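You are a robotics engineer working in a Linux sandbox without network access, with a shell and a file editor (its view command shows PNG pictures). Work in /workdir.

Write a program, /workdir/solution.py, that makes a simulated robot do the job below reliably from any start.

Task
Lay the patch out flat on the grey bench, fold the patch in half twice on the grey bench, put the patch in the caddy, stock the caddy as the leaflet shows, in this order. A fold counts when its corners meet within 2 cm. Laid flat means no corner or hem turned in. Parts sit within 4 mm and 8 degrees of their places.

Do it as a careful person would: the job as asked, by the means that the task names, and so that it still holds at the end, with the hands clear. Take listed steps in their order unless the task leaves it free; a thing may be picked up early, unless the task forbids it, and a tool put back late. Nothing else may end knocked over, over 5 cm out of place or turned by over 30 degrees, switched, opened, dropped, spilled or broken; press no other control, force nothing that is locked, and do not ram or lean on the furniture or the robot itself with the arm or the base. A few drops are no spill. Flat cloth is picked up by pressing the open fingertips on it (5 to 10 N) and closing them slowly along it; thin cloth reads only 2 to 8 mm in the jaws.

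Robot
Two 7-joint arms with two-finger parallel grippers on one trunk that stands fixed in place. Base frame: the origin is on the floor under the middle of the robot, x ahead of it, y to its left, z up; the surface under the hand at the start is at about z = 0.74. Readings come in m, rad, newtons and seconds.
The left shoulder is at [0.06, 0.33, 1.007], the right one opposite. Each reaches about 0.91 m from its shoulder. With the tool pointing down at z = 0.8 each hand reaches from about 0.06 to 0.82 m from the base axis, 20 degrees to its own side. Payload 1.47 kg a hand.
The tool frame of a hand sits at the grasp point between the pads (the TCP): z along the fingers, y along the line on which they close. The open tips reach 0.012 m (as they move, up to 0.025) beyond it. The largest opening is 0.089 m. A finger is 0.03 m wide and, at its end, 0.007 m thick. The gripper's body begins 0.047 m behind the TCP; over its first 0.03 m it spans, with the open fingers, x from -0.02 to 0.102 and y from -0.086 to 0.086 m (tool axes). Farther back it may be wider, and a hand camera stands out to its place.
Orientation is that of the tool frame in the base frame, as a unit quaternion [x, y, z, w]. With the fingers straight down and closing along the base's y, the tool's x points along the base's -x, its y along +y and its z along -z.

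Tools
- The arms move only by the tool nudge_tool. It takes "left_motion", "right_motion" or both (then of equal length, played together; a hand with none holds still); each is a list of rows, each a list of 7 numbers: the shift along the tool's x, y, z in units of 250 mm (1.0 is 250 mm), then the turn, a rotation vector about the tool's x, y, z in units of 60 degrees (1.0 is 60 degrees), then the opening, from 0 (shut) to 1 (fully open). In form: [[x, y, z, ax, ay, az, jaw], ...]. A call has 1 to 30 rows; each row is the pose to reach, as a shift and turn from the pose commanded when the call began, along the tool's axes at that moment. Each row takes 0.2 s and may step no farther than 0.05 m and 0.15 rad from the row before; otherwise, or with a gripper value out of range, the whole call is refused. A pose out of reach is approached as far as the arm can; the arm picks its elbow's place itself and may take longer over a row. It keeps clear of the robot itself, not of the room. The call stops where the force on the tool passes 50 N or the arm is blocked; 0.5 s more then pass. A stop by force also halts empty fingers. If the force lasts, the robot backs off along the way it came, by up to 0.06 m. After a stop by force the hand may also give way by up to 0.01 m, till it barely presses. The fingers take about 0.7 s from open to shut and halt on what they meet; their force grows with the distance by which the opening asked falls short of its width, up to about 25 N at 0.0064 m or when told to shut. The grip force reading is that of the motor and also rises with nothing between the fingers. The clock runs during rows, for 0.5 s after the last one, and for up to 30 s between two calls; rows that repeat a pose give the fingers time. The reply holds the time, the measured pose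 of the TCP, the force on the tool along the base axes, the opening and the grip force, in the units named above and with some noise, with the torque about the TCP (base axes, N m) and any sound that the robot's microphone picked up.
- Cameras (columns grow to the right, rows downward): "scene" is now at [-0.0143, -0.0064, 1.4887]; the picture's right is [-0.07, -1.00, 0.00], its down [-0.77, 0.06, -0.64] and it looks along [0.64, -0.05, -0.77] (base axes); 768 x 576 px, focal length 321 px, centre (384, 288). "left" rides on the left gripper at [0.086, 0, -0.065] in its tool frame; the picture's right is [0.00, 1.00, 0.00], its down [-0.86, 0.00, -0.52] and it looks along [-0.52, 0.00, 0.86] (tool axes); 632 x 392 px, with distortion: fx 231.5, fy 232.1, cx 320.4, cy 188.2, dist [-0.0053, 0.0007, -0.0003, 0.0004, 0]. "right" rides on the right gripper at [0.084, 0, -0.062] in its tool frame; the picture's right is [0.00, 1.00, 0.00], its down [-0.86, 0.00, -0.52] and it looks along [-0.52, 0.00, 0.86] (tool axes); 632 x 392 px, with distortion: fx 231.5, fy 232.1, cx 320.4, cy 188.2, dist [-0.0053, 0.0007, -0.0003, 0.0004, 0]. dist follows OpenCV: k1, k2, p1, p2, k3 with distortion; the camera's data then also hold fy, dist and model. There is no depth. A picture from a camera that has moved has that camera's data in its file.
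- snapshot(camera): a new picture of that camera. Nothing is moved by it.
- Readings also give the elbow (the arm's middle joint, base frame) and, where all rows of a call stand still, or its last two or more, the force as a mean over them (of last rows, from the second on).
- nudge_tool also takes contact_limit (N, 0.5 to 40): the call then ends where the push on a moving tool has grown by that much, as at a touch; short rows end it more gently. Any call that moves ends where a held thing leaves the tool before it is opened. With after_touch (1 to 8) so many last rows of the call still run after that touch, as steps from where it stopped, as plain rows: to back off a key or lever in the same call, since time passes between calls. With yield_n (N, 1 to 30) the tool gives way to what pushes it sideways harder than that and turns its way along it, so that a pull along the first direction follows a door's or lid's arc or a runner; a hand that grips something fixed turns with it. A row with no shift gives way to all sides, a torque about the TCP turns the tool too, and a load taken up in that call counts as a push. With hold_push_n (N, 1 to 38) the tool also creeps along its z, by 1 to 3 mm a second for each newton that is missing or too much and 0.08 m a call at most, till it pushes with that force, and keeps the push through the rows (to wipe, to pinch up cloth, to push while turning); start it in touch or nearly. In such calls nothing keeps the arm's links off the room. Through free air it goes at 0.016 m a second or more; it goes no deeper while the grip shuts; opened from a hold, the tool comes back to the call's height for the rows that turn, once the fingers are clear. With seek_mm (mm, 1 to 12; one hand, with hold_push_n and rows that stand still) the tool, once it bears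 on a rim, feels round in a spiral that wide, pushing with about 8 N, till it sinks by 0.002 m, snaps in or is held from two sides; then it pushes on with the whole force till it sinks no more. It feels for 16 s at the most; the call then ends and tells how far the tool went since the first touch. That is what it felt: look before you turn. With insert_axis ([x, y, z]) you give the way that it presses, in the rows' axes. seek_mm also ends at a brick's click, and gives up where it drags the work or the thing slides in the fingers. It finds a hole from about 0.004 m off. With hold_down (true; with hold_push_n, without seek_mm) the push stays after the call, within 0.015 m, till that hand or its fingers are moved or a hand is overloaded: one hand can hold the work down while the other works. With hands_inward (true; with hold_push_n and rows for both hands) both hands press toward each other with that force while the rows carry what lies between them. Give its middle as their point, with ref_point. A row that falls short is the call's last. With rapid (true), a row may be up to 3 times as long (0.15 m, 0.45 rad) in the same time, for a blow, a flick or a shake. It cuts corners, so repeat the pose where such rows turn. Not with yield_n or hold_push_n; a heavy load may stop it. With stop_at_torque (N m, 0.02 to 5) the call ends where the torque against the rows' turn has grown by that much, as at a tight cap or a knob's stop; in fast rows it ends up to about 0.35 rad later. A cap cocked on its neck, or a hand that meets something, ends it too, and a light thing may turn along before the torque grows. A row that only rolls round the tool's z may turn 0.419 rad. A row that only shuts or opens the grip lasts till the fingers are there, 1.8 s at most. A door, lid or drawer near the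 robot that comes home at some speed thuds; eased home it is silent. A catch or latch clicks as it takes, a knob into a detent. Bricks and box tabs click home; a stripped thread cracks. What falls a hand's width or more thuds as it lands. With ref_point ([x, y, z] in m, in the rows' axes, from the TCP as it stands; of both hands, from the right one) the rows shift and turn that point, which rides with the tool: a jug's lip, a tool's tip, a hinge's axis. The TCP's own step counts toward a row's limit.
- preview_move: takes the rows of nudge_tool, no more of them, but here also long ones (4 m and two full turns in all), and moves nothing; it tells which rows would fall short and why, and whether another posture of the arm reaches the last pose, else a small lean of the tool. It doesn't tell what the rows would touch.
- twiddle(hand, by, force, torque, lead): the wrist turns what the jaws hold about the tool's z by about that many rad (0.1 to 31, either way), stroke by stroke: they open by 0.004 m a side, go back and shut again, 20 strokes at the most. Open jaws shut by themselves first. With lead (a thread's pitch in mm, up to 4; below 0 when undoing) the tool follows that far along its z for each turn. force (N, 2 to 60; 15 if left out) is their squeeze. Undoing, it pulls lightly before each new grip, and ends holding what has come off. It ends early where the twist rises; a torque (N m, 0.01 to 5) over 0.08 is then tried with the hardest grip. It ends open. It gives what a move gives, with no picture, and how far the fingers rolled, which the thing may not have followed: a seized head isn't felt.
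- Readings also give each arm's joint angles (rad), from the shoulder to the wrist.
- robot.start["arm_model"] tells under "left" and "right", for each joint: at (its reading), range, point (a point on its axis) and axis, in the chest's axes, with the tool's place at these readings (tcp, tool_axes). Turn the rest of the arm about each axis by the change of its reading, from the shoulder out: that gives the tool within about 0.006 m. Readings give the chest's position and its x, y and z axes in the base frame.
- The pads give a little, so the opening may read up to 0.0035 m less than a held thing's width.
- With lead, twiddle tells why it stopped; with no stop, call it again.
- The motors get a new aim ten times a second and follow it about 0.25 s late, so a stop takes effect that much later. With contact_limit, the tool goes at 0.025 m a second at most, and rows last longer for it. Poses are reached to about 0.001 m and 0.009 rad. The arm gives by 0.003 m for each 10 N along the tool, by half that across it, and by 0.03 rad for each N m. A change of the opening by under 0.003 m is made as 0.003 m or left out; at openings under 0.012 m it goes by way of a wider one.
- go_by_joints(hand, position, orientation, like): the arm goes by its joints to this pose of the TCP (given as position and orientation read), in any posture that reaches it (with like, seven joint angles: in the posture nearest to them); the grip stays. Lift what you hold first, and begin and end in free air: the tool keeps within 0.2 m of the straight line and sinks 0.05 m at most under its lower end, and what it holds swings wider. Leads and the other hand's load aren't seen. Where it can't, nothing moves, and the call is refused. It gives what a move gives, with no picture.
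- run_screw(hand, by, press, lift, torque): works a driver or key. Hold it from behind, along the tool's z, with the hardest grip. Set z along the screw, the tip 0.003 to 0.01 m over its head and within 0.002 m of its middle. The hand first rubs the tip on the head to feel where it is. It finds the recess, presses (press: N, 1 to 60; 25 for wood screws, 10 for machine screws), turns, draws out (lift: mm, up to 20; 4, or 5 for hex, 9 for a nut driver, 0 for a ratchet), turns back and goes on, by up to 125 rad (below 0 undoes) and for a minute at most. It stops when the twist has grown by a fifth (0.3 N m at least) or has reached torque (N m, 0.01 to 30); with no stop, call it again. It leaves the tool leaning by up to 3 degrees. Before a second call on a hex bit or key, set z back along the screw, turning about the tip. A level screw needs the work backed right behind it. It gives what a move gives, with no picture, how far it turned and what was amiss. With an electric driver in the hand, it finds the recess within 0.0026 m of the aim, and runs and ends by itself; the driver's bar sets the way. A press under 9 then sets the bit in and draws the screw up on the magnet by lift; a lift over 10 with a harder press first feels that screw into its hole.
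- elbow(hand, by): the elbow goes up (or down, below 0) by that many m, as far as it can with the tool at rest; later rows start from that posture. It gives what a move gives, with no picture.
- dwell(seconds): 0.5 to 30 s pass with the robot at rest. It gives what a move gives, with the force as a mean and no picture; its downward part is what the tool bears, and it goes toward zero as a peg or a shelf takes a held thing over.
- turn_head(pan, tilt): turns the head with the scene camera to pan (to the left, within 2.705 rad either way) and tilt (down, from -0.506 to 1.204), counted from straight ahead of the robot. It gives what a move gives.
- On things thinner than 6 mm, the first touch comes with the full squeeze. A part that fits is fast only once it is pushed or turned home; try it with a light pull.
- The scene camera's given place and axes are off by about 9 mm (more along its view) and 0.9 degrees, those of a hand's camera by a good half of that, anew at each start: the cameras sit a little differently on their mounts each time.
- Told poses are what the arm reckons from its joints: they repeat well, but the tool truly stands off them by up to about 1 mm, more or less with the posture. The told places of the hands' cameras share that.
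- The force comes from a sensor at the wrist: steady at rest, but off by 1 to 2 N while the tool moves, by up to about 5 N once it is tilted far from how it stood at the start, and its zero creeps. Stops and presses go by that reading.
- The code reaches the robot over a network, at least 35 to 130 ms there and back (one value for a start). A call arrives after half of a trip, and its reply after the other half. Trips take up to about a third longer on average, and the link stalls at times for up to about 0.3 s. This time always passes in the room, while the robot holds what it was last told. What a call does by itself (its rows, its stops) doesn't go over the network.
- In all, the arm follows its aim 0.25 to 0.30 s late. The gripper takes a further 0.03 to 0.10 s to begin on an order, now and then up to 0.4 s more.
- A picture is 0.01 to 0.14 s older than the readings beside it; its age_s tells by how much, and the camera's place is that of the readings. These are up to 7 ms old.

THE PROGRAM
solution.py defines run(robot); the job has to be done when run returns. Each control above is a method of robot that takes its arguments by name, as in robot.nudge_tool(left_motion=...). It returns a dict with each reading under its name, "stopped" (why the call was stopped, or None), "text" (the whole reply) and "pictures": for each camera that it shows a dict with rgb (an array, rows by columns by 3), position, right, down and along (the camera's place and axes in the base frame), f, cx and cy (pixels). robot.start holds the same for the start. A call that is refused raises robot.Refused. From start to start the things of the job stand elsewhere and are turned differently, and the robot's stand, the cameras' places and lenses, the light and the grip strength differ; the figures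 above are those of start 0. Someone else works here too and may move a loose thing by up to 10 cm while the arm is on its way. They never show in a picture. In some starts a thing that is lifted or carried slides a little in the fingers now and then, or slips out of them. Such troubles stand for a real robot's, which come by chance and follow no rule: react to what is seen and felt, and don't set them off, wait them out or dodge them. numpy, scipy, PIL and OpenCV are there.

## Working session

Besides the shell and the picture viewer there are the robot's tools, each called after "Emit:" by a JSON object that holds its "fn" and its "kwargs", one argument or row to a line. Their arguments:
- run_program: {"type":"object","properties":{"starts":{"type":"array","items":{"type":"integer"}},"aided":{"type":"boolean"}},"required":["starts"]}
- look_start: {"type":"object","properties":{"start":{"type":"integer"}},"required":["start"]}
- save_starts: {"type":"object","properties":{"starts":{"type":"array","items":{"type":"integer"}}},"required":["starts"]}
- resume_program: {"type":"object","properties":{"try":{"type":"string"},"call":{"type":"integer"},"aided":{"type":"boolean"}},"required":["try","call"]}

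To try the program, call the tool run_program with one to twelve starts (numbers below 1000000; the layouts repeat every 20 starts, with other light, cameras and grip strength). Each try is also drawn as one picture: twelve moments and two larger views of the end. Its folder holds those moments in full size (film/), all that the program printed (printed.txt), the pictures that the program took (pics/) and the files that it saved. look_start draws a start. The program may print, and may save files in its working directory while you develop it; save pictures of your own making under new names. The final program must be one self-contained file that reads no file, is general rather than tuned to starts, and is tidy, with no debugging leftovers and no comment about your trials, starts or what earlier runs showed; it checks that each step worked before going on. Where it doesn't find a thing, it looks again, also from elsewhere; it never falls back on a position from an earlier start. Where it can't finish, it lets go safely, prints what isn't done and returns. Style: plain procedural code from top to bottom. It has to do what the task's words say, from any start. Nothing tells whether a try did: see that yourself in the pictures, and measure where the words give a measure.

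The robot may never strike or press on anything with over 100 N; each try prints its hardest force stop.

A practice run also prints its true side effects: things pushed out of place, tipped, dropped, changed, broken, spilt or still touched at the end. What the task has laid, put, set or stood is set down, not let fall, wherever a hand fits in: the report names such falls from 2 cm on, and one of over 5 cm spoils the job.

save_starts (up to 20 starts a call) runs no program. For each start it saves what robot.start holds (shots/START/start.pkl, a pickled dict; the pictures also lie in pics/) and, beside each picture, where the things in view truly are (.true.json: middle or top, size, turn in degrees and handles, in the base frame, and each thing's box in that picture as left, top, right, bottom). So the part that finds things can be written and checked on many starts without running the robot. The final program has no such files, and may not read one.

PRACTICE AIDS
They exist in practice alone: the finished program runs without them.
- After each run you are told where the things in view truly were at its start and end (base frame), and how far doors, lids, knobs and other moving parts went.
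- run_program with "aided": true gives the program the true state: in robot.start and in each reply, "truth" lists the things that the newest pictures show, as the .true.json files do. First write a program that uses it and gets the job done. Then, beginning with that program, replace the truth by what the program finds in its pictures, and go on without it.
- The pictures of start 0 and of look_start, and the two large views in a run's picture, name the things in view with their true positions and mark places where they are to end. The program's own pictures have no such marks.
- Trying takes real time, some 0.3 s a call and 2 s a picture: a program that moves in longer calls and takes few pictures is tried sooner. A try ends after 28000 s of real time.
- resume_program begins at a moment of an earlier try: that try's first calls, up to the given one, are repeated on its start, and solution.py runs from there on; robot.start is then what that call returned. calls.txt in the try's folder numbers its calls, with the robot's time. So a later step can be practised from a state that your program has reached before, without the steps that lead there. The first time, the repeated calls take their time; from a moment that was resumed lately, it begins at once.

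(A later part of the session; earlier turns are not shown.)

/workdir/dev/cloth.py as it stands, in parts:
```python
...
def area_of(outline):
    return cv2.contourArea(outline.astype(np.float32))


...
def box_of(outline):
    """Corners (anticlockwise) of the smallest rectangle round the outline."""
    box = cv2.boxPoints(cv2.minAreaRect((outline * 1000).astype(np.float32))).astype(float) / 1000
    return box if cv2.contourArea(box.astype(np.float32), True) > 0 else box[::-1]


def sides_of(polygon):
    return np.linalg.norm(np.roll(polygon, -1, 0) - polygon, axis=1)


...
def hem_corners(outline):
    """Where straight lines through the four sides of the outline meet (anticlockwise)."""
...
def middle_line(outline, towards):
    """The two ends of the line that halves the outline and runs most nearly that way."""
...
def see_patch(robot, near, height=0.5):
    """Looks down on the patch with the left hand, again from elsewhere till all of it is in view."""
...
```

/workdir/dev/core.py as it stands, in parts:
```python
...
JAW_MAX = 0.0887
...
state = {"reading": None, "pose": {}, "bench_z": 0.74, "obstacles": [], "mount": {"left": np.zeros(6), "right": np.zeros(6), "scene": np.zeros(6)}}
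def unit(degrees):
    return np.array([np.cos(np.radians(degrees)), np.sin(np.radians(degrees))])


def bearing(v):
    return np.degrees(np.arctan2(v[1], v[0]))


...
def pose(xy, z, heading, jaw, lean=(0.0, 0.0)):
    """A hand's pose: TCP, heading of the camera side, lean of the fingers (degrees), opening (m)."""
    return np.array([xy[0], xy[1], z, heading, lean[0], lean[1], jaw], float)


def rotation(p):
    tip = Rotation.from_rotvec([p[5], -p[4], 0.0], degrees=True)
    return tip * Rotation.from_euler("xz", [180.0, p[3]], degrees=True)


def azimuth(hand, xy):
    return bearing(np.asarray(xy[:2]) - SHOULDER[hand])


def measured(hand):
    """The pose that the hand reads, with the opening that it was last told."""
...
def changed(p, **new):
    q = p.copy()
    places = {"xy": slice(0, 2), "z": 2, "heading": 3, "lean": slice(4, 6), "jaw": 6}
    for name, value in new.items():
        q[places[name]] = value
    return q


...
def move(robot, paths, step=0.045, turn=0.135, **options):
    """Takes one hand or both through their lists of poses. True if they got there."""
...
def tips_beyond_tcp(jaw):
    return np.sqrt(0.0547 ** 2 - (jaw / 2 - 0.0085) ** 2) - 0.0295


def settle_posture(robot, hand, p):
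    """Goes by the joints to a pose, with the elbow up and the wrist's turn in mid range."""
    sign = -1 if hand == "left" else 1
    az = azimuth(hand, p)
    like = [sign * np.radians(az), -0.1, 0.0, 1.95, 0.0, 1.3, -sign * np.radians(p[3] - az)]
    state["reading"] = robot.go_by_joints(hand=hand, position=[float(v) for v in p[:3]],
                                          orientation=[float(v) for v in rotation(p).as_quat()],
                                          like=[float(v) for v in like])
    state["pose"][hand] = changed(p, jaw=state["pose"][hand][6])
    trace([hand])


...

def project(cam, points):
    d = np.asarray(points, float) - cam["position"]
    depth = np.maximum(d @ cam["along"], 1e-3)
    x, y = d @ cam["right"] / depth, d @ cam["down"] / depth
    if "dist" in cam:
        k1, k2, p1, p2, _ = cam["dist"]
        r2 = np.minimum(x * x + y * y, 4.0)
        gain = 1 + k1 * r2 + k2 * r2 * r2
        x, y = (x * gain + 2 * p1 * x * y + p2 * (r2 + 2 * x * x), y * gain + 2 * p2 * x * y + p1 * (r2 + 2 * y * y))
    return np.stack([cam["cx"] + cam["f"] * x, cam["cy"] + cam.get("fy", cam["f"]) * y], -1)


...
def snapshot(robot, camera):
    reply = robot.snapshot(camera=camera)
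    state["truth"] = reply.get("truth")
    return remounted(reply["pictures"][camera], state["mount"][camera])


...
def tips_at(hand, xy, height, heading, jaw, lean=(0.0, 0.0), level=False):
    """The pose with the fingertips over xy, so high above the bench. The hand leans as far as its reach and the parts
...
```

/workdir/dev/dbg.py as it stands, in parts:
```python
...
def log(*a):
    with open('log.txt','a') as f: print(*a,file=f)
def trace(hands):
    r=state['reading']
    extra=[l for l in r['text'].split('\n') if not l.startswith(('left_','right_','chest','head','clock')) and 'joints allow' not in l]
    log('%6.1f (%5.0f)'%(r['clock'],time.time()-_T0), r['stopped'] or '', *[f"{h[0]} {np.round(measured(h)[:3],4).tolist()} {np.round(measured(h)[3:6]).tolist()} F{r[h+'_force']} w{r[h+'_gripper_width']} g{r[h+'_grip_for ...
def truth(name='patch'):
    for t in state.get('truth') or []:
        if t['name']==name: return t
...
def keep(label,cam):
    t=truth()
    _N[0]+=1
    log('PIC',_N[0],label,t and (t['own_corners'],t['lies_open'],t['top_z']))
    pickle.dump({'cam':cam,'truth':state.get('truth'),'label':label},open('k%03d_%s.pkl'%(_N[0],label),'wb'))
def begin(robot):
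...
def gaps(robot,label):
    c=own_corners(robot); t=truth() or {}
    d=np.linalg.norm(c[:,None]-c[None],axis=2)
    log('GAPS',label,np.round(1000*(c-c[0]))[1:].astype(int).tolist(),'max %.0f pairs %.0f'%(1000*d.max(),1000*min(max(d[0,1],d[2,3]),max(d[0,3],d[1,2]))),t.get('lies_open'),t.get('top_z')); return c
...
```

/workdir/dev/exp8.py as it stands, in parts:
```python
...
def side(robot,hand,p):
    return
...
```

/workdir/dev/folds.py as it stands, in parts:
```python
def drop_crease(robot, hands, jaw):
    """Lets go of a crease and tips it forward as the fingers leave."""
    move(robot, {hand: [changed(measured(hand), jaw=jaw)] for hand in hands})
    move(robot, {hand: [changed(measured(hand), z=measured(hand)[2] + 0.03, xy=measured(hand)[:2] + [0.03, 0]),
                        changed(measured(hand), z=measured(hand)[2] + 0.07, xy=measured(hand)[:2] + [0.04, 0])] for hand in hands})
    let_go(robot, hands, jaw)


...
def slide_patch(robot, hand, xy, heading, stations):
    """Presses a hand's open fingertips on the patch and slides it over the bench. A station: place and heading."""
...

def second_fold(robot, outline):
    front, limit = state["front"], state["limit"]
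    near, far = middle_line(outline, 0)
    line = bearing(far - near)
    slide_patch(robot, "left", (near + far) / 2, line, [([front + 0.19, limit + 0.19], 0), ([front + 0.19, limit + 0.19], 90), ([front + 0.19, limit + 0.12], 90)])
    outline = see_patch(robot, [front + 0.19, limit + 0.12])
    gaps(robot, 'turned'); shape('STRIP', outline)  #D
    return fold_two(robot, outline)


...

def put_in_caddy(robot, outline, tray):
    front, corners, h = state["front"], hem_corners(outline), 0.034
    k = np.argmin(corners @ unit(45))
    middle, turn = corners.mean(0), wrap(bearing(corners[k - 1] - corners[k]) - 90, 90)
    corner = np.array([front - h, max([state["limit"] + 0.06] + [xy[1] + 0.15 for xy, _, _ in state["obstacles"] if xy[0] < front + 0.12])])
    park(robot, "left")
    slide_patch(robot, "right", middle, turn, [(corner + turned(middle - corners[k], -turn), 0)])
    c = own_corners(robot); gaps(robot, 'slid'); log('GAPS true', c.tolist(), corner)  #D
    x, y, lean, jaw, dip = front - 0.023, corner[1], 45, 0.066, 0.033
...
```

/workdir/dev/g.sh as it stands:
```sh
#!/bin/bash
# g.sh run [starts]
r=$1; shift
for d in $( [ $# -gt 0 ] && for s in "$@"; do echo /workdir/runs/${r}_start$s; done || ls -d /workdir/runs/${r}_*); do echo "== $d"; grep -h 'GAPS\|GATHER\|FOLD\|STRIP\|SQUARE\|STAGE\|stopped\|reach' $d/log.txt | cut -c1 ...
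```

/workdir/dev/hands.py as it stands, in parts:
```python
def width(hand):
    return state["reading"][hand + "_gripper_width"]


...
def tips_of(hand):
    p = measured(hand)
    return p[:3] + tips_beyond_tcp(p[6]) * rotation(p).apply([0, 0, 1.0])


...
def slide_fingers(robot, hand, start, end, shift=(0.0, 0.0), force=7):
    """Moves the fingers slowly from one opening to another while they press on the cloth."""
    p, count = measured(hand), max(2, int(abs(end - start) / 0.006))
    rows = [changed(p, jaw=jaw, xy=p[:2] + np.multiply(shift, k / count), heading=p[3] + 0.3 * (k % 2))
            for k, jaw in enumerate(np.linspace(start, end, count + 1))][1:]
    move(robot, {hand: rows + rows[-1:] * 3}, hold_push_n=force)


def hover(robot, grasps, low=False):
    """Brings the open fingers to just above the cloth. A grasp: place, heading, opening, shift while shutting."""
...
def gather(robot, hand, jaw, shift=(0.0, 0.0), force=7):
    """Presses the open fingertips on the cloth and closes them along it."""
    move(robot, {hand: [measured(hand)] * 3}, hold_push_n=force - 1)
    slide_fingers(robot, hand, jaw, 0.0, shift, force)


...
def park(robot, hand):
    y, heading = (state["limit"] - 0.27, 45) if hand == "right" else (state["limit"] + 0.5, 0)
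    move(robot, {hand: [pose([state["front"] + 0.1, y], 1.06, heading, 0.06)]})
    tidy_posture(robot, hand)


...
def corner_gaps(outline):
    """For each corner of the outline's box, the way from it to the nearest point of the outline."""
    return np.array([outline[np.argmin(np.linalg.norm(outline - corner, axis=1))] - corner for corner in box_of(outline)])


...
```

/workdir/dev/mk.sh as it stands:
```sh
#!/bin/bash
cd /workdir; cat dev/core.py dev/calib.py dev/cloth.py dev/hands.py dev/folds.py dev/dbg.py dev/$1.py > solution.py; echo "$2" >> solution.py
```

View /tmp/m.png

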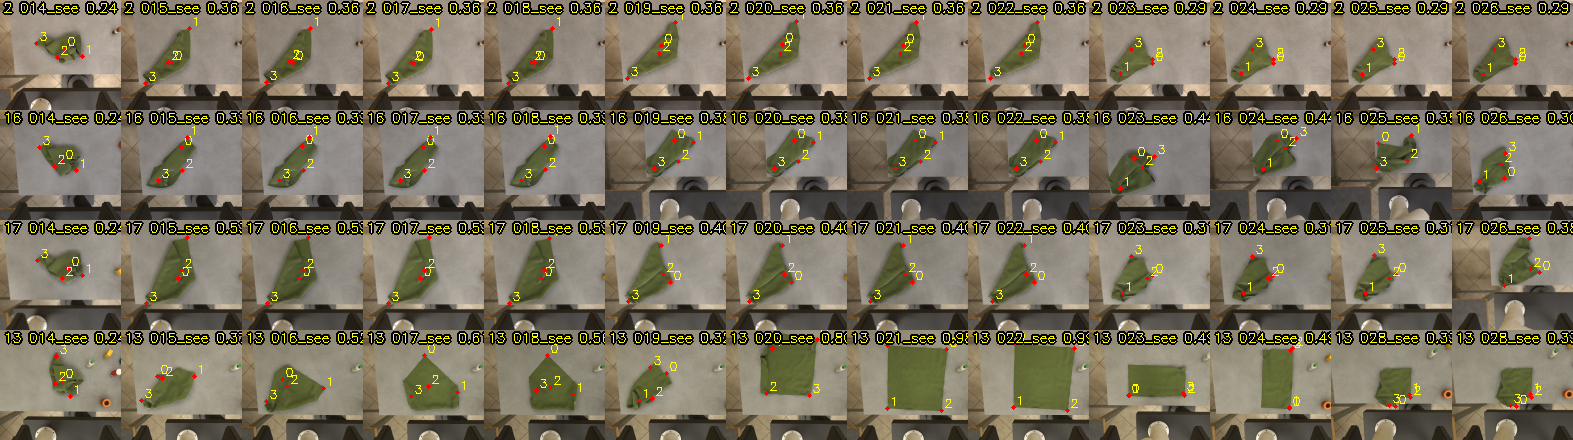

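```bash
cd /workdir; cat dev/exp20.py; for r in 033 034 035 036 037; do echo == $r; grep -hE "TEST|GATHER|GAPS" runs/${r}_start7/log.txt | cut -c1-170; done; for s in 4 6 9 10 13 17 1 3 14; do grep -h FOLD2 runs/040_start$s/log.txt | python3 -c "
import sys,re,numpy as np
l=sys.stdin.read(); v=[float(x) for x in re.findall(r'-?\d+\.\d*',l)]
r=np.array(v[:2]); c=np.array(v[4:]).reshape(4,3); o=np.argsort(c[:,0]); n,f=c[o[:2]],c[o[2:]]
print($s,'pinch x',r[0]+.002,'y',r[1],'near',n[:,:].tolist(),'far',f.tolist(),'mid',c[:,0].mean().round(4))"; done
```

```text
P=dict(jaw=.038,f=7,inn=.013,spots=[0,-.057,.054,-.112,.115],turn=0)
def W(tag): log('GATHER',tag,width('right'),state['reading']['right_grip_force'])
def run(robot):
    begin(robot); state['reading']=robot.dwell(seconds=0.5)
    state.update(front=.22,limit=.08,held_x=0)
    for s in P['spots']:
        c=own_corners(robot); a,b=(c[2]+c[3])[:2]/2,(c[0]+c[1])[:2]/2; line=bearing(b-a)
        xy=(a+b)/2+s*unit(line)+P['inn']*unit(line+90); jaw=P['jaw']
        hover(robot,{'right':(xy,line-90+P['turn'],jaw,None)},low=s!=P['spots'][0])
        gather(robot,'right',jaw,force=P['f']); W('spot %.3f'%s)
        if P.get('second'):
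            p=measured('right'); jaw=P['second']
            move(robot,{'right':[changed(p,z=p[2]+.008)]*3}); W('  first')
            move(robot,{'right':[changed(p,z=p[2]+.006,jaw=.02),changed(p,z=p[2]+.004,jaw=jaw),changed(p,z=p[2]+.002,jaw=jaw)]})
            keep('open',snapshot(robot,'right'))
            gather(robot,'right',jaw,force=P['f']); W('  second')
        p=measured('right')
        move(robot,{'right':[changed(p,z=p[2]+.045)]*3}); W('  lifted')
        keep('pinch',snapshot(robot,'right'))
        move(robot,{'right':[changed(p,z=p[2]+.004)]})
        move(robot,{'right':[measured('right')]*3},hold_push_n=4)
        slide_fingers(robot,'right',0,jaw+.014,force=5)
        move(robot,{'right':[changed(measured('right'),z=measured('right')[2]+.04)]})
    gaps(robot,'end')
== 033
GATHER spot 0.000 0.0064 3.9
GATHER   wait 0.0064 4.0
GATHER spot -0.057 0.004 27.6
GATHER   wait 0.004 27.7
GATHER spot 0.054 0.0024 28.4
GATHER   wait 0.0024 27.8
GATHER spot -0.112 0.0029 27.9
GATHER   wait 0.0029 27.8
GATHER spot 0.115 0.0061 3.9
GATHER   wait 0.0061 3.5
GAPS end [[-8, 1, 2], [-298, 10, 1], [-299, 11, 0]] max 299 pairs 8 0.5 0.754
== 034
GATHER spot 0.000 0.0051 5.6
GATHER   wait 0.0051 5.3
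GATHER spot -0.057 0.0099 27.3
GATHER   wait 0.0099 27.5
GATHER   chew 0.0096 26.5
GATHER   twiddle 0.0168 0.0
GATHER   after 0.0096 27.7
GATHER spot 0.054 0.0048 4.6
GATHER   wait 0.0048 4.2
GATHER spot -0.112 0.0091 27.5
GATHER   wait 0.0091 27.8
GATHER   chew 0.004 8.3
GATHER spot 0.115 0.0061 5.1
GATHER   wait 0.0061 5.0
GAPS end [[-27, 0, 3], [-287, 5, 0], [-288, 8, -1]] max 288 pairs 27 0.49 0.759
== 035
GATHER spot 0.000 0.0061 3.2
GATHER   lifted 0.004 27.9
GATHER spot -0.057 0.0096 27.4
GATHER   lifted 0.0096 26.4
GATHER spot 0.054 0.0091 27.5
GATHER   lifted 0.0091 28.0
GATHER spot -0.112 0.0096 27.5
GATHER   lifted 0.0096 26.9
GATHER spot 0.115 0.0067 4.7
GATHER   lifted 0.0035 28.5
GAPS end [[-22, 3, 2], [-270, 10, -1], [-281, 13, -2]] max 281 pairs 22 0.48 0.764
== 036
GATHER spot 0.003 0.0048 18.6
GATHER   lifted 0.0048 18.7
GATHER spot -0.060 0.0064 3.4
GATHER   lifted 0.0045 27.8
GATHER spot 0.058 0.0032 3.4
GATHER   lifted 0.0024 28.1
GATHER spot -0.115 0.0035 6.2
GATHER   lifted 0.0029 4.8
GATHER spot 0.112 0.0051 3.2
GATHER   lifted 0.0032 27.7
GAPS end [[-11, 4, 8], [-249, 1, 0], [-256, 3, -1]] max 256 pairs 14 0.46 0.763
== 037
GATHER spot 0.004 0.0056 5.2
GATHER   first 0.0056 5.0
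GATHER   second 0.0064 7.4
GATHER   lifted 0.0061 6.4
GATHER spot -0.057 0.0064 5.5
GATHER   first 0.0061 4.2
GATHER   second 0.0067 5.5
GATHER   lifted 0.0064 4.0
GATHER spot 0.056 0.0061 2.4
GATHER   first 0.0024 28.5
GATHER   second 0.0061 4.7
GATHER   lifted 0.004 27.9
GATHER spot -0.110 0.0088 11.6
GATHER   first 0.0083 11.2
GATHER   second 0.0083 11.2
GATHER   lifted 0.008 9.6
GATHER spot 0.108 0.0035 28.0
GATHER   first 0.0035 28.4
GATHER   second 0.0083 10.0
GATHER   lifted 0.008 8.8
GAPS end [[-3, 13, 9], [-252, 3, 2], [-245, 13, -2]] max 252 pairs 16 0.46 0.764
4 pinch x 0.4656 y 0.1017 near [[0.304, 0.106, 0.746], [0.305, 0.107, 0.741]] far [[0.62, 0.097, 0.741], [0.621, 0.097, 0.75]] mid 0.4625
6 pinch x 0.4129 y 0.1717 near [[0.254, 0.174, 0.741], [0.256, 0.173, 0.742]] far [[0.57, 0.175, 0.745], [0.572, 0.176, 0.741]] mid 0.413
9 pinch x 0.4679 y 0.1265 near [[0.306, 0.126, 0.741], [0.308, 0.125, 0.742]] far [[0.623, 0.13, 0.744], [0.623, 0.129, 0.742]] mid 0.465
10 pinch x 0.4176 y 0.1695 near [[0.259, 0.167, 0.742], [0.26, 0.167, 0.745]] far [[0.574, 0.173, 0.743], [0.576, 0.171, 0.742]] mid 0.4172
13 pinch x 0.4058 y 0.1806 near [[0.246, 0.192, 0.741], [0.253, 0.194, 0.743]] far [[0.558, 0.194, 0.743], [0.564, 0.186, 0.746]] mid 0.4052
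17 pinch x 0.4136 y 0.0404 near [[0.253, 0.041, 0.742], [0.257, 0.041, 0.741]] far [[0.563, 0.045, 0.744], [0.572, 0.048, 0.741]] mid 0.4112
1 pinch x 0.4632 y 0.1185 near [[0.292, 0.126, 0.744], [0.293, 0.127, 0.747]] far [[0.626, 0.116, 0.741], [0.629, 0.116, 0.746]] mid 0.46
3 pinch x 0.5101 y 0.0248 near [[0.338, 0.032, 0.744], [0.341, 0.035, 0.747]] far [[0.676, 0.027, 0.741], [0.676, 0.026, 0.743]] mid 0.5078
14 pinch x 0.5126000000000001 y 0.1136 near [[0.342, 0.121, 0.743], [0.343, 0.124, 0.741]] far [[0.678, 0.11, 0.743], [0.68, 0.11, 0.741]] mid 0.5108
```

```bash
cd /workdir; for s in 0 13 17 4; do grep -hE "GAPS (hang|drawn|fold1)|FOLD1" runs/040_start$s/log.txt | head -4 | cut -c1-200; done; f=""; for s in 0 13 17; do n=$(grep -n "STAGE flat" runs/040_start$s/log.txt | cut -d: -f1); k=$(head -$n runs/040_start$s/log.txt | grep "^PIC" | tail -1 | cut -d' ' -f2); f="$f $(printf "runs/040_start$s/k%03d_see.pkl runs/040_start$s/k%03d_see.pkl" $k $((k+1)))"; done; python3 dev/km.py /tmp/m.png 4 1.5 crop=180,20,450,250 $f
```

```text
FOLD1 [0.5031 0.1224] [0.5017 0.4324] [[0.332, 0.127, 0.743], [0.663, 0.12, 0.749], [0.667, 0.436, 0.742], [0.331, 0.431, 0.741]]
GAPS hang [[20, -12, 35], [11, 295, -2], [4, 310, -4]] max 325 pairs 42 0.07 0.965
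GAPS drawn [[30, -17, -3], [-5, 298, -3], [-4, 312, -3]] max 331 pairs 35 0.49 0.774
GAPS fold1 [[30, -18, -3], [-5, 297, -3], [-4, 311, -3]] max 331 pairs 35 0.52 0.755
FOLD1 [0.412  0.1252] [0.4306 0.4387] [[0.597, 0.433, 0.743], [0.26, 0.447, 0.741], [0.243, 0.136, 0.744], [0.575, 0.121, 0.741]]
GAPS hang [[-3, -3, 6], [-22, -312, 4], [4, -305, 21]] max 313 pairs 32 0.1 0.952
GAPS drawn [[2, -7, 2], [5, -319, 4], [14, -312, 2]] max 319 pairs 12 0.47 0.763
GAPS fold1 [[2, -7, 2], [2, -318, 4], [11, -311, 2]] max 318 pairs 12 0.49 0.757
FOLD1 [0.414  0.0128] [0.4204 0.3224] [[0.587, 0.016, 0.741], [0.257, 0.019, 0.741], [0.256, 0.327, 0.741], [0.583, 0.319, 0.745]]
GAPS hang [[-4, 11, 2], [-20, 315, 4], [-6, 308, 4]] max 316 pairs 16 0.07 0.953
GAPS drawn [[-3, 10, 2], [-9, 320, 1], [-9, 315, 0]] max 320 pairs 11 0.48 0.764
GAPS fold1 [[-3, 9, 3], [-8, 318, 1], [-8, 313, 0]] max 318 pairs 10 0.5 0.752
FOLD1 [0.4931 0.0272] [0.5133 0.3379] [[0.681, 0.321, 0.745], [0.348, 0.348, 0.741], [0.326, 0.031, 0.743], [0.656, 0.013, 0.752]]
GAPS hang [[-11, 2, 2], [-7, -313, 1], [10, -310, 3]] max 315 pairs 17 0.07 0.953
GAPS drawn [[0, 1, 5], [-1, -316, 9], [-1, -315, 0]] max 317 pairs 9 0.49 0.765
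GAPS fold1 [[0, 1, 5], [-1, -316, 9], [-1, -315, 0]] max 317 pairs 9 0.51 0.75
```

View /tmp/m.png

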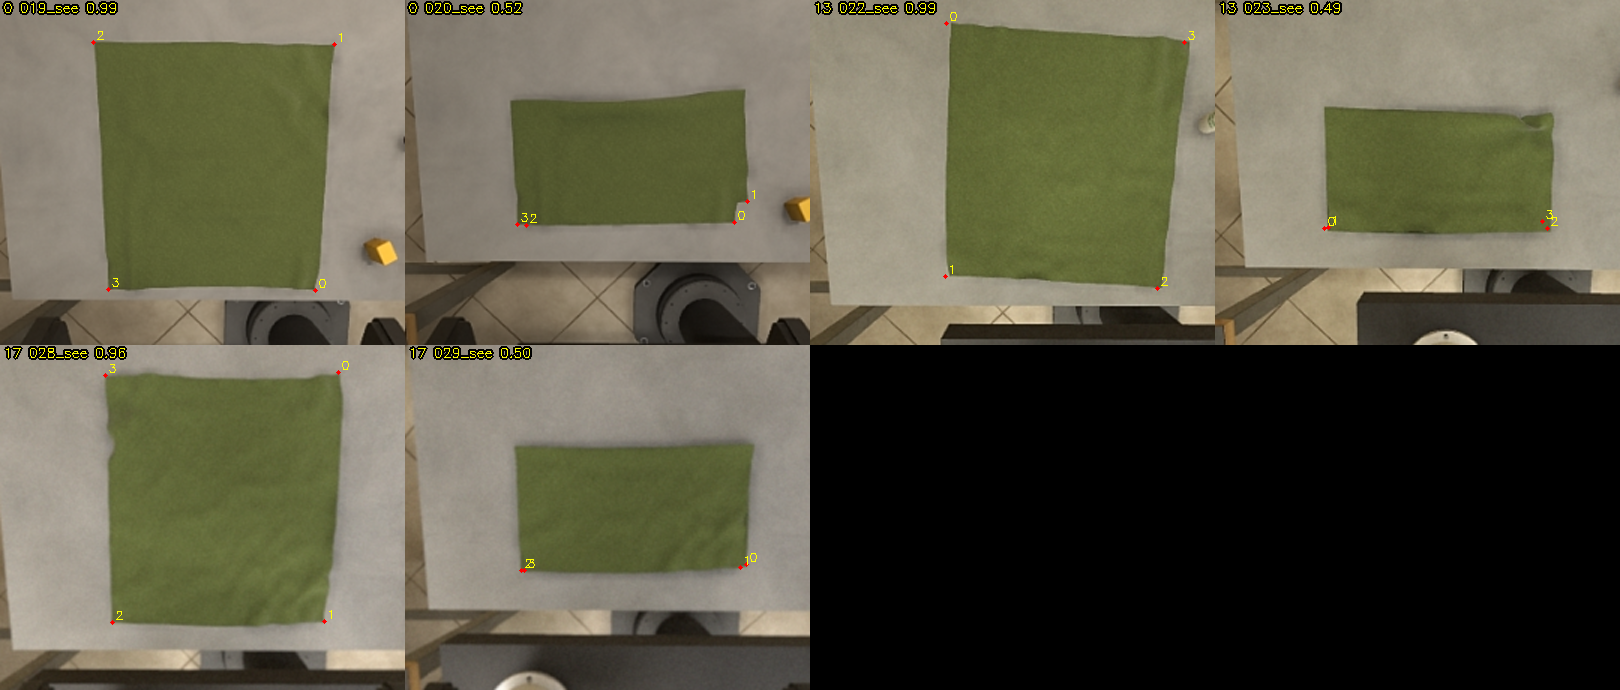

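```bash
cd /workdir; awk '/FOLD1/,/GAPS hang/' runs/040_start0/log.txt | head -14 | sed -E 's/ q\[[^]]*\]//g' | cut -c1-300; for s in 1 3 4 6 9 10 13 14 17; do grep -hE "GAPS fold1|FOLD1" runs/040_start$s/log.txt | python3 -c "
import sys,re,numpy as np
l,g=sys.stdin.read().split('\n')[:2]; v=[float(x) for x in re.findall(r'-?\d+\.\d*',l)]
r=np.array(v[:2]);le=np.array(v[2:4]); c=np.array(v[4:]).reshape(4,3); o=np.argsort(c[:,1]); u=(le-r)/np.linalg.norm(le-r); n=np.array([u[1],-u[0]])
print($s,'err r,l',round(1000*(r-c[o[:2],:2].mean(0))@n+2,1),round(1000*(le-c[o[2:],:2].mean(0))@n+2,1),'x order',np.argsort(c[:,0]).tolist(),g[10:70])"; done
```

```text
FOLD1 [0.5031 0.1224] [0.5017 0.4324] [[0.332, 0.127, 0.743], [0.663, 0.12, 0.749], [0.667, 0.436, 0.742], [0.331, 0.431, 0.741]]
 252.7 (  722)  r [0.5057, 0.1332, 0.8431] [90.0, 0.0, -0.0] F[0.2, 0.1, 0.0] w0.0394 g0.1 l [0.5062, 0.4193, 0.8449] [90.0, 0.0, -0.0] F[-0.5, 0.0, 0.0] w0.0377 g0.1
 254.2 (  725)  r [0.5047, 0.1347, 0.7726] [90.0, 0.0, -0.0] F[0.2, 0.0, 0.3] w0.0394 g0.1 l [0.5034, 0.4208, 0.7727] [90.0, 0.0, -0.0] F[-0.5, -0.1, -0.2] w0.0377 g0.0
 256.1 (  729)  r [0.5051, 0.1358, 0.7667] [90.0, 0.0, 0.0] F[0.2, 0.1, 3.6] w0.0367 g0.8
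 258.5 (  736)  r [0.5066, 0.1364, 0.7677] [91.0, 0.0, 1.0] F[0.9, -0.5, 6.8] w0.0071 g7.4
 259.7 (  740)  l [0.504, 0.4209, 0.766] [90.0, 0.0, -0.0] F[-0.9, 0.1, 2.5] w0.0377 g0.4
 262.1 (  749)  l [0.5051, 0.4208, 0.7664] [90.0, 0.0, 0.0] F[-2.2, -0.1, 7.6] w0.0051 g3.6
 263.1 (  753) stopped in row 1 (right hand): the held thing left the tool; the commanded pose is now the measured one r [0.5053, 0.1353, 0.7869] [91.0, -0.0, 0.0] F[0.3, 0.2, 0.2] w0.0 g20.4 l [0.504, 0.4206, 0.788] [90.0, 0.0, 0.0] F[-0.6, 0.1, -0.2] w0.0024 g24.3 stopped in row 1 (right hand): th
 264.1 (  756)  r [0.5047, 0.1346, 0.8021] [90.0, -0.0, 0.0] F[0.5, 0.0, 0.1] w0.0541 g0.0
 265.1 (  759)  r [0.5056, 0.1338, 0.77] [90.0, 0.0, 0.0] F[0.7, -0.1, 0.4] w0.0541 g0.1
 266.3 (  762)  r [0.5058, 0.1344, 0.7642] [90.0, 0.0, 0.0] F[0.2, -0.6, 4.3] w0.0544 g1.3
 269.3 (  775)  r [0.5066, 0.1357, 0.7668] [90.0, 1.0, 0.0] F[0.2, 0.2, 6.3] w0.0024 g25.1
 270.1 (  779)  r [0.5047, 0.1333, 0.7841] [90.0, 0.0, -0.0] F[0.1, -0.7, -0.7] w0.0024 g24.6
GATHER 0.0024 0.0024
1 err r,l 1.1 -1.7 x order [0, 1, 3, 2]  [[3, 336, 2], [2, 337, -2], [0, 4, -5]] max 337 pairs 6 0.5
3 err r,l 248.2 0.3 x order [2, 3, 1, 0]  [[-1, -337, -3], [-2, -338, -1], [3, -3, 3]] max 338 pairs 
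4 err r,l 3.8 0.6 x order [2, 1, 3, 0]  [[0, 1, 5], [-1, -316, 9], [-1, -315, 0]] max 317 pairs 9 0
6 err r,l -0.3 2.4 x order [1, 2, 0, 3]  [[0, 2, 4], [-2, 316, 1], [-1, 318, 0]] max 318 pairs 4 0.5
9 err r,l 2.7 3.9 x order [1, 2, 0, 3]  [[1, 0, 2], [0, 315, 0], [1, 316, -1]] max 316 pairs 2 0.52
10 err r,l 2.3 4.5 x order [1, 2, 0, 3]  [[2, 2, 1], [2, 316, 2], [1, 316, 1]] max 316 pairs 3 0.51 
13 err r,l 5.2 4.2 x order [2, 1, 3, 0]  [[2, -7, 2], [2, -318, 4], [11, -311, 2]] max 318 pairs 12 
14 err r,l 2.5 3.2 x order [1, 0, 2, 3]  [[3, -335, 0], [2, -338, -2], [3, 0, -2]] max 338 pairs 4 0
17 err r,l -5.9 2.9 x order [2, 1, 3, 0]  [[-3, 9, 3], [-8, 318, 1], [-8, 313, 0]] max 318 pairs 10 0
```

```bash
cd /workdir; cp dev/folds.py dev/folds_040.py; python3 - <<'E'
s=open('dev/folds.py').read()
i=s.index('def second_fold'); j=s.index('def put_in_caddy')
s=s[:i]+'''def turn_strip(robot, outline):
    """Turns the strip on the bench till its open hems face the right hand."""
    near, far = middle_line(outline, 0)
    place = np.array([state["front"] + 0.19, state["limit"] + 0.22])
    slide_patch(robot, "left", (near + far) / 2, bearing(far - near), [(place, 0), (place, 90)])
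    return see_patch(robot, place)


def scoop_pose(tip, height, lean, jaw, way=90):
    """The right hand's pose, leaning that way, with the lower finger's tip at this place and height."""
    p = pose(tip, state["bench_z"] + height, way - 90, jaw, lean * unit(way))
    _, y, z = rotation(p).as_matrix().T
    p[:3] -= y * jaw / 2 + tips_beyond_tcp(jaw) * z
    return p


def second_fold(robot, outline):
    front, lean, jaw = state["front"], P['lean'], P['jaw']
    right, left = middle_line(outline, 90)
    line = bearing(left - right)
    log('FOLD2', right.round(4), left.round(4), truth()['own_corners'])  #D
    along, mouth = unit(line), right + P['off'] * unit(line + 90)
    hover(robot, {"left": (mouth + P['at'] * along, line, JAW_MAX, None)})
    move(robot, {"left": [measured("left")] * 3}, hold_push_n=6)
    slide_fingers(robot, "left", JAW_MAX, P['ruck'])
    move(robot, {"right": [scoop_pose(mouth - 0.04 * along, 0.15, lean, jaw, line), scoop_pose(mouth - 0.02 * along, 0.04, lean, jaw, line)]})
    keep('above', snapshot(robot, 'right')); keep('above', snapshot(robot, 'scene')); gaps(robot, 'ruck')  #D
    tip = mouth + P['deep'] * along
    move(robot, {"right": [scoop_pose(place, 0.0065, lean, jaw, line) for place in (mouth - 0.01 * along, mouth - 0.01 * along, tip)]}, step=0.012)
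    keep('in', snapshot(robot, 'right'))  #D
    move(robot, {"right": [scoop_pose(tip, height, lean, w, line) for height, w in
                           ((0.012, 0.05), (0.018, 0.04), (0.02, 0.03), (0.02, 0.02), (0.02, 0.01), (0.02, 0), (0.02, 0), (0.02, 0))]})
    log('GATHER clamp', width('right'), state['reading']['right_grip_force'])  #D
    keep('shut', snapshot(robot, 'right'))  #D
    slide_fingers(robot, "left", P['ruck'], 0.075)
    move(robot, {"left": [changed(measured("left"), z=measured("left")[2] + 0.04)]})
    hover(robot, {"left": (left - 0.012 * along, line, 0.04, None)}, low=True)
    gather(robot, "left", 0.04)
    keep('pinch', snapshot(robot, 'left')); keep('pinch', snapshot(robot, 'right'))  #D
    y_right, y_left = tip[1], tip[1] + np.linalg.norm(tips_of("left")[:2] - tip)

    def both(x, height, back):
        return {"right": scoop_pose([x, y_right], height + P['rise'], lean, 0), "left": tips_at("left", [x, y_left], height, 90, 0, (-back, 0))}

    def draw(stations, **options):
        poses = [both(*station) for station in stations]
        return move(robot, {hand: [p[hand] for p in poses] for hand in poses[0]}, **options)

    draw([(tip[0], 0.04, 0), (tip[0], 0.18, 0), (front + 0.05, 0.18, 0)])
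    log('GATHER lifted', width('right'), width('left'), state['reading']['right_grip_force'], state['reading']['left_grip_force'])  #D
    move(robot, {"left": [tips_at("left", [front + 0.05, y_left + 0.03], 0.18, 90, 0)]}, step=0.01, contact_limit=2)
    log('GATHER stretch', tips_of("left")[1] - y_left)  #D
    y_left = tips_of("left")[1] - 0.006
    gaps(robot, 'hang'); keep('hang', snapshot(robot, 'scene'))  #D
    draw([(front - 0.035, 0.18, 25), (front - 0.035, 0.04, 25), (front + 0.02, 0.025, 25), (front + 0.17, 0.015, 25)], step=0.03)
    gaps(robot, 'drawn'); keep('drawn', snapshot(robot, 'right'))  #D
    tip, height = np.array([front + 0.17, y_right]), 0.015 + P['rise']
    move(robot, {"right": [scoop_pose(tip, height, lean, 0.02), scoop_pose(tip - [0, 0.035], height + 0.012, lean, 0.02),
                           scoop_pose(tip - [0, 0.045], 0.08, lean, 0.02), scoop_pose(tip - [0, 0.05], 0.2, 20, 0.02)]}, step=0.02)
    drop_crease(robot, ["left"], 0.03)
    park(robot, "right")
    return see_patch(robot, [front + 0.1, (y_right + y_left) / 2])


'''+s[j:]
open('dev/folds.py','w').write(s)
s=open('dev/core.py').read()
i=s.index('def settle_posture'); j=s.index('def project')
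s=s[:i]+'''def easy_joints(hand, p):
    """Joint angles near to those that hold a pose with the elbow up and the wrist's turn in mid range."""
    sign, az = -1 if hand == "left" else 1, azimuth(hand, p)
    return [sign * float(np.radians(az)), -0.1, 0.0, 1.95, 0.0, 1.3, -sign * float(np.radians(p[3] - az))]


def settle_posture(robot, hand, p):
    """Goes by the joints to a pose, in the easy posture."""
    try:
        state["reading"] = robot.go_by_joints(hand=hand, position=p[:3].tolist(), orientation=rotation(p).as_quat().tolist(),
                                              like=easy_joints(hand, p))
        state["pose"][hand] = changed(p, jaw=state["pose"][hand][6])
        trace([hand])
    except robot.Refused:
        log('REFUSED', hand)  #D
        move(robot, {hand: [p]})


def tidy_posture(robot, hand):
    """Brings the elbow back up where it has swung far to a side."""
    p, joints = state["pose"][hand], state["reading"][hand + "_joint angles"]
    if abs(joints[0] - easy_joints(hand, p)[0]) > 0.6 or abs(joints[2]) > 0.6:
        settle_posture(robot, hand, p)


'''+s[j:]
open('dev/core.py','w').write(s)
E
cat > dev/exp21.py <<'E'
def shape(label,o):
    log(label,'box',np.round(sides_of(box_of(o)),3),'area %.4f'%area_of(o),'hems',np.round(sides_of(hem_corners(o)),3),'gaps',np.round(np.linalg.norm(corner_gaps(o),axis=1),3))
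P=dict(lean=50,jaw=.06,off=.017,at=.10,ruck=.045,deep=.02,rise=.005)
def run(robot):
    begin(robot); state['reading']=robot.dwell(seconds=0.5)
    state.update(front=.22,limit=.08,held_x=0); state['mount']['left']=np.array([0.7,-1.2,8.2,3.6,3.4,2.7])/1000
    snapshot(robot,'scene')
    c=np.array(truth()['centre'][:2])
    if c[1]<.26:
        slide_patch(robot,'left',c,90,[([.41,.30],90)])
    o=see_patch(robot,[.41,.30]); gaps(robot,'turned'); log('STAGE turned',state['reading']['clock'])
    o=second_fold(robot,o); gaps(robot,'fold2'); shape('SQUARE',o)
E
dev/mk.sh exp21; python3 -c "import solution"
```

```text
(no output)
```

Emit:
{"fn": "resume_program", "kwargs": {
  "try": "runs/032_start7",
  "call": 112,
  "aided": true
}}

```text
start 7: the program ran to its end; ended at 282 s after 47 calls; force stops 0; side effects: none; picture: runs/041_start7/film.png
truly, at the start (base frame, m): patch middle [0.401, 0.213, 0.762], its own corners [[0.393, 0.223, 0.741], [0.321, 0.15, 0.772], [0.363, 0.206, 0.804], [0.527, 0.302, 0.742]], 23% lying open; grey bench top [0.575, -0.05, 0.74], turned -90.0 degrees; caddy top [0.393, -0.38, 0.746], turned -90.0 degrees; eyelet tin middle [0.521, -0.182, 0.76], turned 57.0 degrees; needle case middle [0.413, -0.069, 0.771], turned -149.0 degrees; twine spool middle [0.338, -0.131, 0.768], turned 158.0 degrees; beeswax block middle [0.289, 0.02, 0.761], turned 22.0 degrees; pole splint middle [0.343, -0.209, 0.773], turned -75.0 degrees; seam sealer bottle middle [0.46, -0.141, 0.775], turned 117.0 degrees; patch tape roll middle [0.49, -0.049, 0.755], turned -45.0 degrees; caddy middle [0.425, -0.38, 0.762], turned -90.0 degrees; leaflet middle [0.778, -0.34, 0.873], turned -86.0 degrees
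truly, at the end (base frame, m): patch middle [0.331, 0.3, 0.746], its own corners [[0.224, 0.259, 0.741], [0.272, 0.24, 0.741], [0.289, 0.199, 0.741], [0.222, 0.275, 0.743]], 28% lying open; grey bench top [0.575, -0.05, 0.74], turned -90.0 degrees; caddy top [0.393, -0.38, 0.746], turned -90.0 degrees; eyelet tin middle [0.521, -0.182, 0.76], turned 57.0 degrees; needle case middle [0.413, -0.069, 0.771], turned -149.0 degrees; twine spool middle [0.338, -0.131, 0.768], turned 158.0 degrees; beeswax block middle [0.289, 0.02, 0.761], turned 22.0 degrees; pole splint middle [0.343, -0.209, 0.773], turned -75.0 degrees; seam sealer bottle middle [0.46, -0.141, 0.775], turned 117.0 degrees; patch tape roll middle [0.49, -0.049, 0.755], turned -45.0 degrees; caddy middle [0.425, -0.38, 0.762], turned -90.0 degrees
```

```bash
cd /workdir; dev/g.sh 041; python3 dev/km.py /tmp/m.png 4 0.63 runs/041_start7/k*.pkl
```

```text
== /workdir/runs/041_start7
GAPS turned [[-1, 2, 3], [-314, 15, 0], [-312, 17, -1]] max 314 pairs 4 0.51 0.749
STAGE turned 227.1
FOLD2 [0.4044 0.2105] [0.4156 0.3731] [[0.563, 0.203, 0.742], [0.562, 0.205, 0.745], [0.249, 0.218, 0.742], [0.251, 0.22, 0.741]]
GAPS ruck [[-1, 1, 3], [-277, 9, 0], [-276, 11, -1]] max 277 pairs 3 0.43 0.771
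GATHER clamp 0.0029 6.8
GATHER lifted 0.0029 0.0035 6.6 27.9
 260.4 (  167) stopped in row 2 (left hand): the force on the tool changed by as much as was asked; the commanded pose now lies on the row's line, as far along as the tool got l [0.2751, 0.3672, 0.943
GATHER stretch 0.0024832340545167253
GAPS hang [[1, -56, 31], [-45, -88, 81], [-12, 6, 3]] max 128 pairs 75 0.13 0.944
GAPS drawn [[48, -19, 0], [68, -60, 0], [-2, 16, 2]] max 103 pairs 46 0.27 0.78
GAPS fold2 [[48, -19, 0], [65, -60, 0], [-2, 16, 2]] max 101 pairs 44 0.28 0.767
SQUARE box [0.18  0.194 0.18  0.194] area 0.0275 hems [0.163 0.184 0.157 0.168] gaps [0.04  0.051 0.009 0.014]
```

View /tmp/m.png

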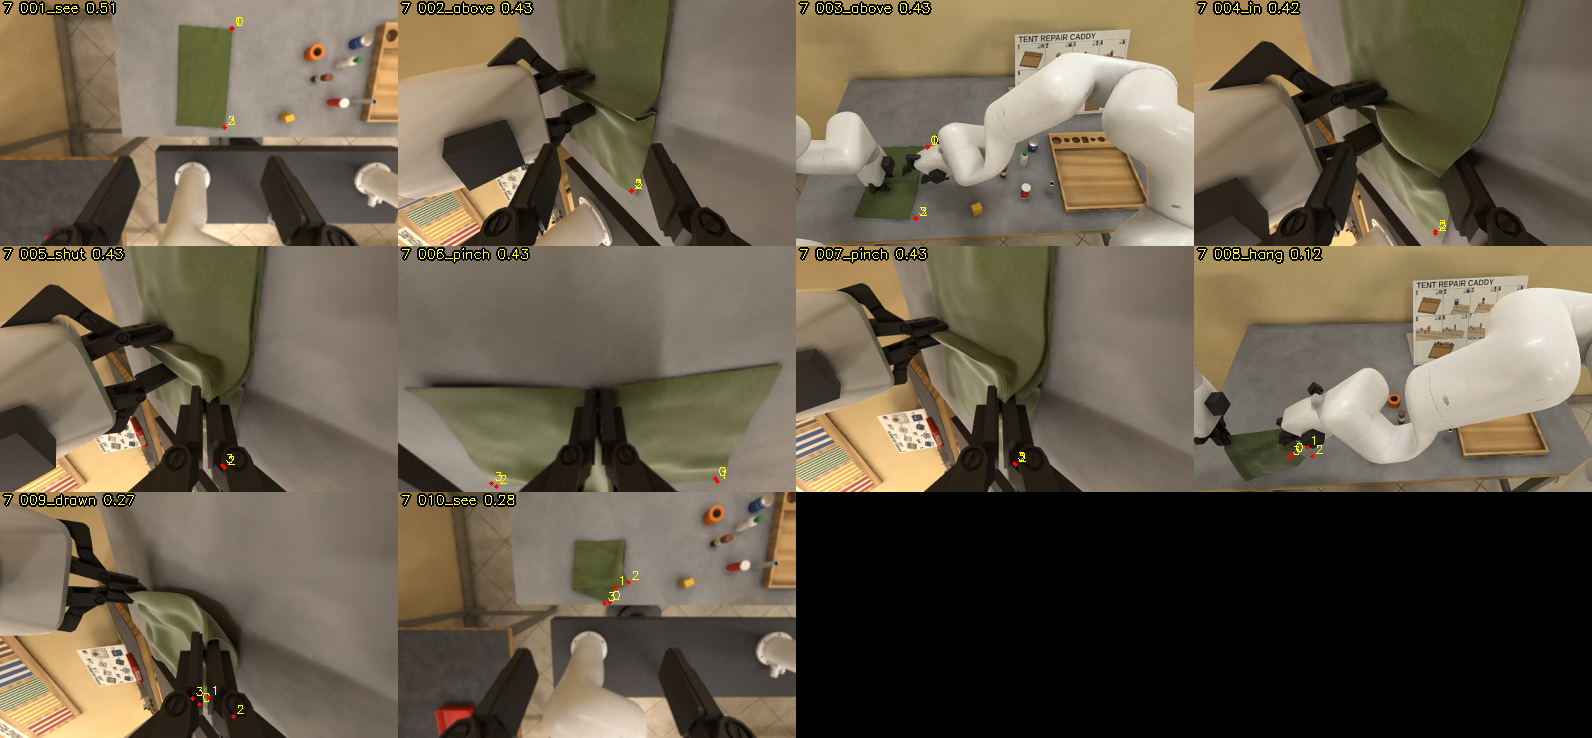

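```bash
cd /workdir; python3 dev/km.py /tmp/m.png 3 2 crop=200,60,470,300 runs/041_start7/k00{2,4,5}*.pkl;  awk '/FOLD2/,/GAPS hang/' runs/041_start7/log.txt | grep -v PIC | sed -E 's/ q\[[^]]*\]//g' | cut -c1-200; grep -n "22[0-9]\.[0-9]" runs/041_start7/calls.txt | tail -4 | cut -c1-120
```

```text
FOLD2 [0.4044 0.2105] [0.4156 0.3731] [[0.563, 0.203, 0.742], [0.562, 0.205, 0.745], [0.249, 0.218, 0.742], [0.251, 0.22, 0.741]]
 231.5 (   40)  l [0.3967, 0.312, 0.832] [86.0, 0.0, 0.0] F[0.0, 0.3, 0.0] w0.0888 g0.0
 232.9 (   41)  l [0.3933, 0.3113, 0.7605] [86.0, 0.0, 0.0] F[0.3, 0.0, -0.1] w0.0888 g0.2
 234.2 (   44)  l [0.3943, 0.3113, 0.7542] [86.0, 0.0, 0.0] F[-0.5, 0.3, 3.6] w0.0888 g0.1
 236.8 (   52)  l [0.3974, 0.3108, 0.7655] [86.0, 1.0, 0.0] F[2.0, 0.0, 7.4] w0.0424 g1.6
 241.5 (   68)  r [0.3867, 0.1951, 0.8179] [-4.0, 4.0, 50.0] F[-0.1, 0.6, -0.4] w0.0605 g0.1
GAPS ruck [[-1, 1, 3], [-277, 9, 0], [-276, 11, -1]] max 277 pairs 3 0.43 0.771
 244.9 (   84)  r [0.3895, 0.2345, 0.7825] [-4.0, 3.0, 50.0] F[-0.5, 0.5, 1.2] w0.0605 g0.1
 247.2 (   95)  r [0.3868, 0.2131, 0.7752] [-4.0, 4.0, 50.0] F[0.0, 0.8, -0.2] w0.0029 g6.8
GATHER clamp 0.0029 6.8
 249.6 (  106)  l [0.3944, 0.311, 0.7588] [86.0, 0.0, 0.0] F[-0.8, 0.2, 6.3] w0.076 g2.4
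 250.6 (  109)  l [0.3942, 0.3114, 0.7956] [86.0, 0.0, 0.0] F[0.3, 0.4, -0.2] w0.0752 g0.1
 251.8 (  115)  l [0.4147, 0.3622, 0.8037] [86.0, -0.0, -0.0] F[0.4, 0.2, -0.1] w0.0397 g0.0
 252.9 (  119)  l [0.4137, 0.3609, 0.7721] [86.0, -0.0, 0.0] F[0.2, 0.5, 0.1] w0.0397 g0.1
 254.1 (  123)  l [0.4153, 0.3607, 0.7659] [86.0, 0.0, 0.0] F[-0.7, 0.3, 4.0] w0.0397 g0.2
 256.6 (  139)  l [0.4157, 0.3609, 0.7666] [86.0, 0.0, 0.0] F[-0.1, -0.4, 6.2] w0.0035 g28.2
 259.3 (  161)  r [0.2699, 0.2128, 0.9406] [0.0, -0.0, 50.0] F[-0.4, 2.4, -0.4] w0.0029 g6.6 l [0.2744, 0.3641, 0.9432] [90.0, -12.0, -2.0] F[0.7, -1.3, -0.3] w0.0035 g27.9
GATHER lifted 0.0029 0.0035 6.6 27.9
 260.4 (  167) stopped in row 2 (left hand): the force on the tool changed by as much as was asked; the commanded pose now lies on the row's line, as far along as the tool got l [0.2751, 0.3672, 0.943
GATHER stretch 0.0024832340545167253
GAPS hang [[1, -56, 31], [-45, -88, 81], [-12, 6, 3]] max 128 pairs 75 0.13 0.944
120:120 223.0 s nudge_tool
121:121 227.1 s nudge_tool
122:122 227.1 s snapshot
123:123 227.4 s snapshot
```

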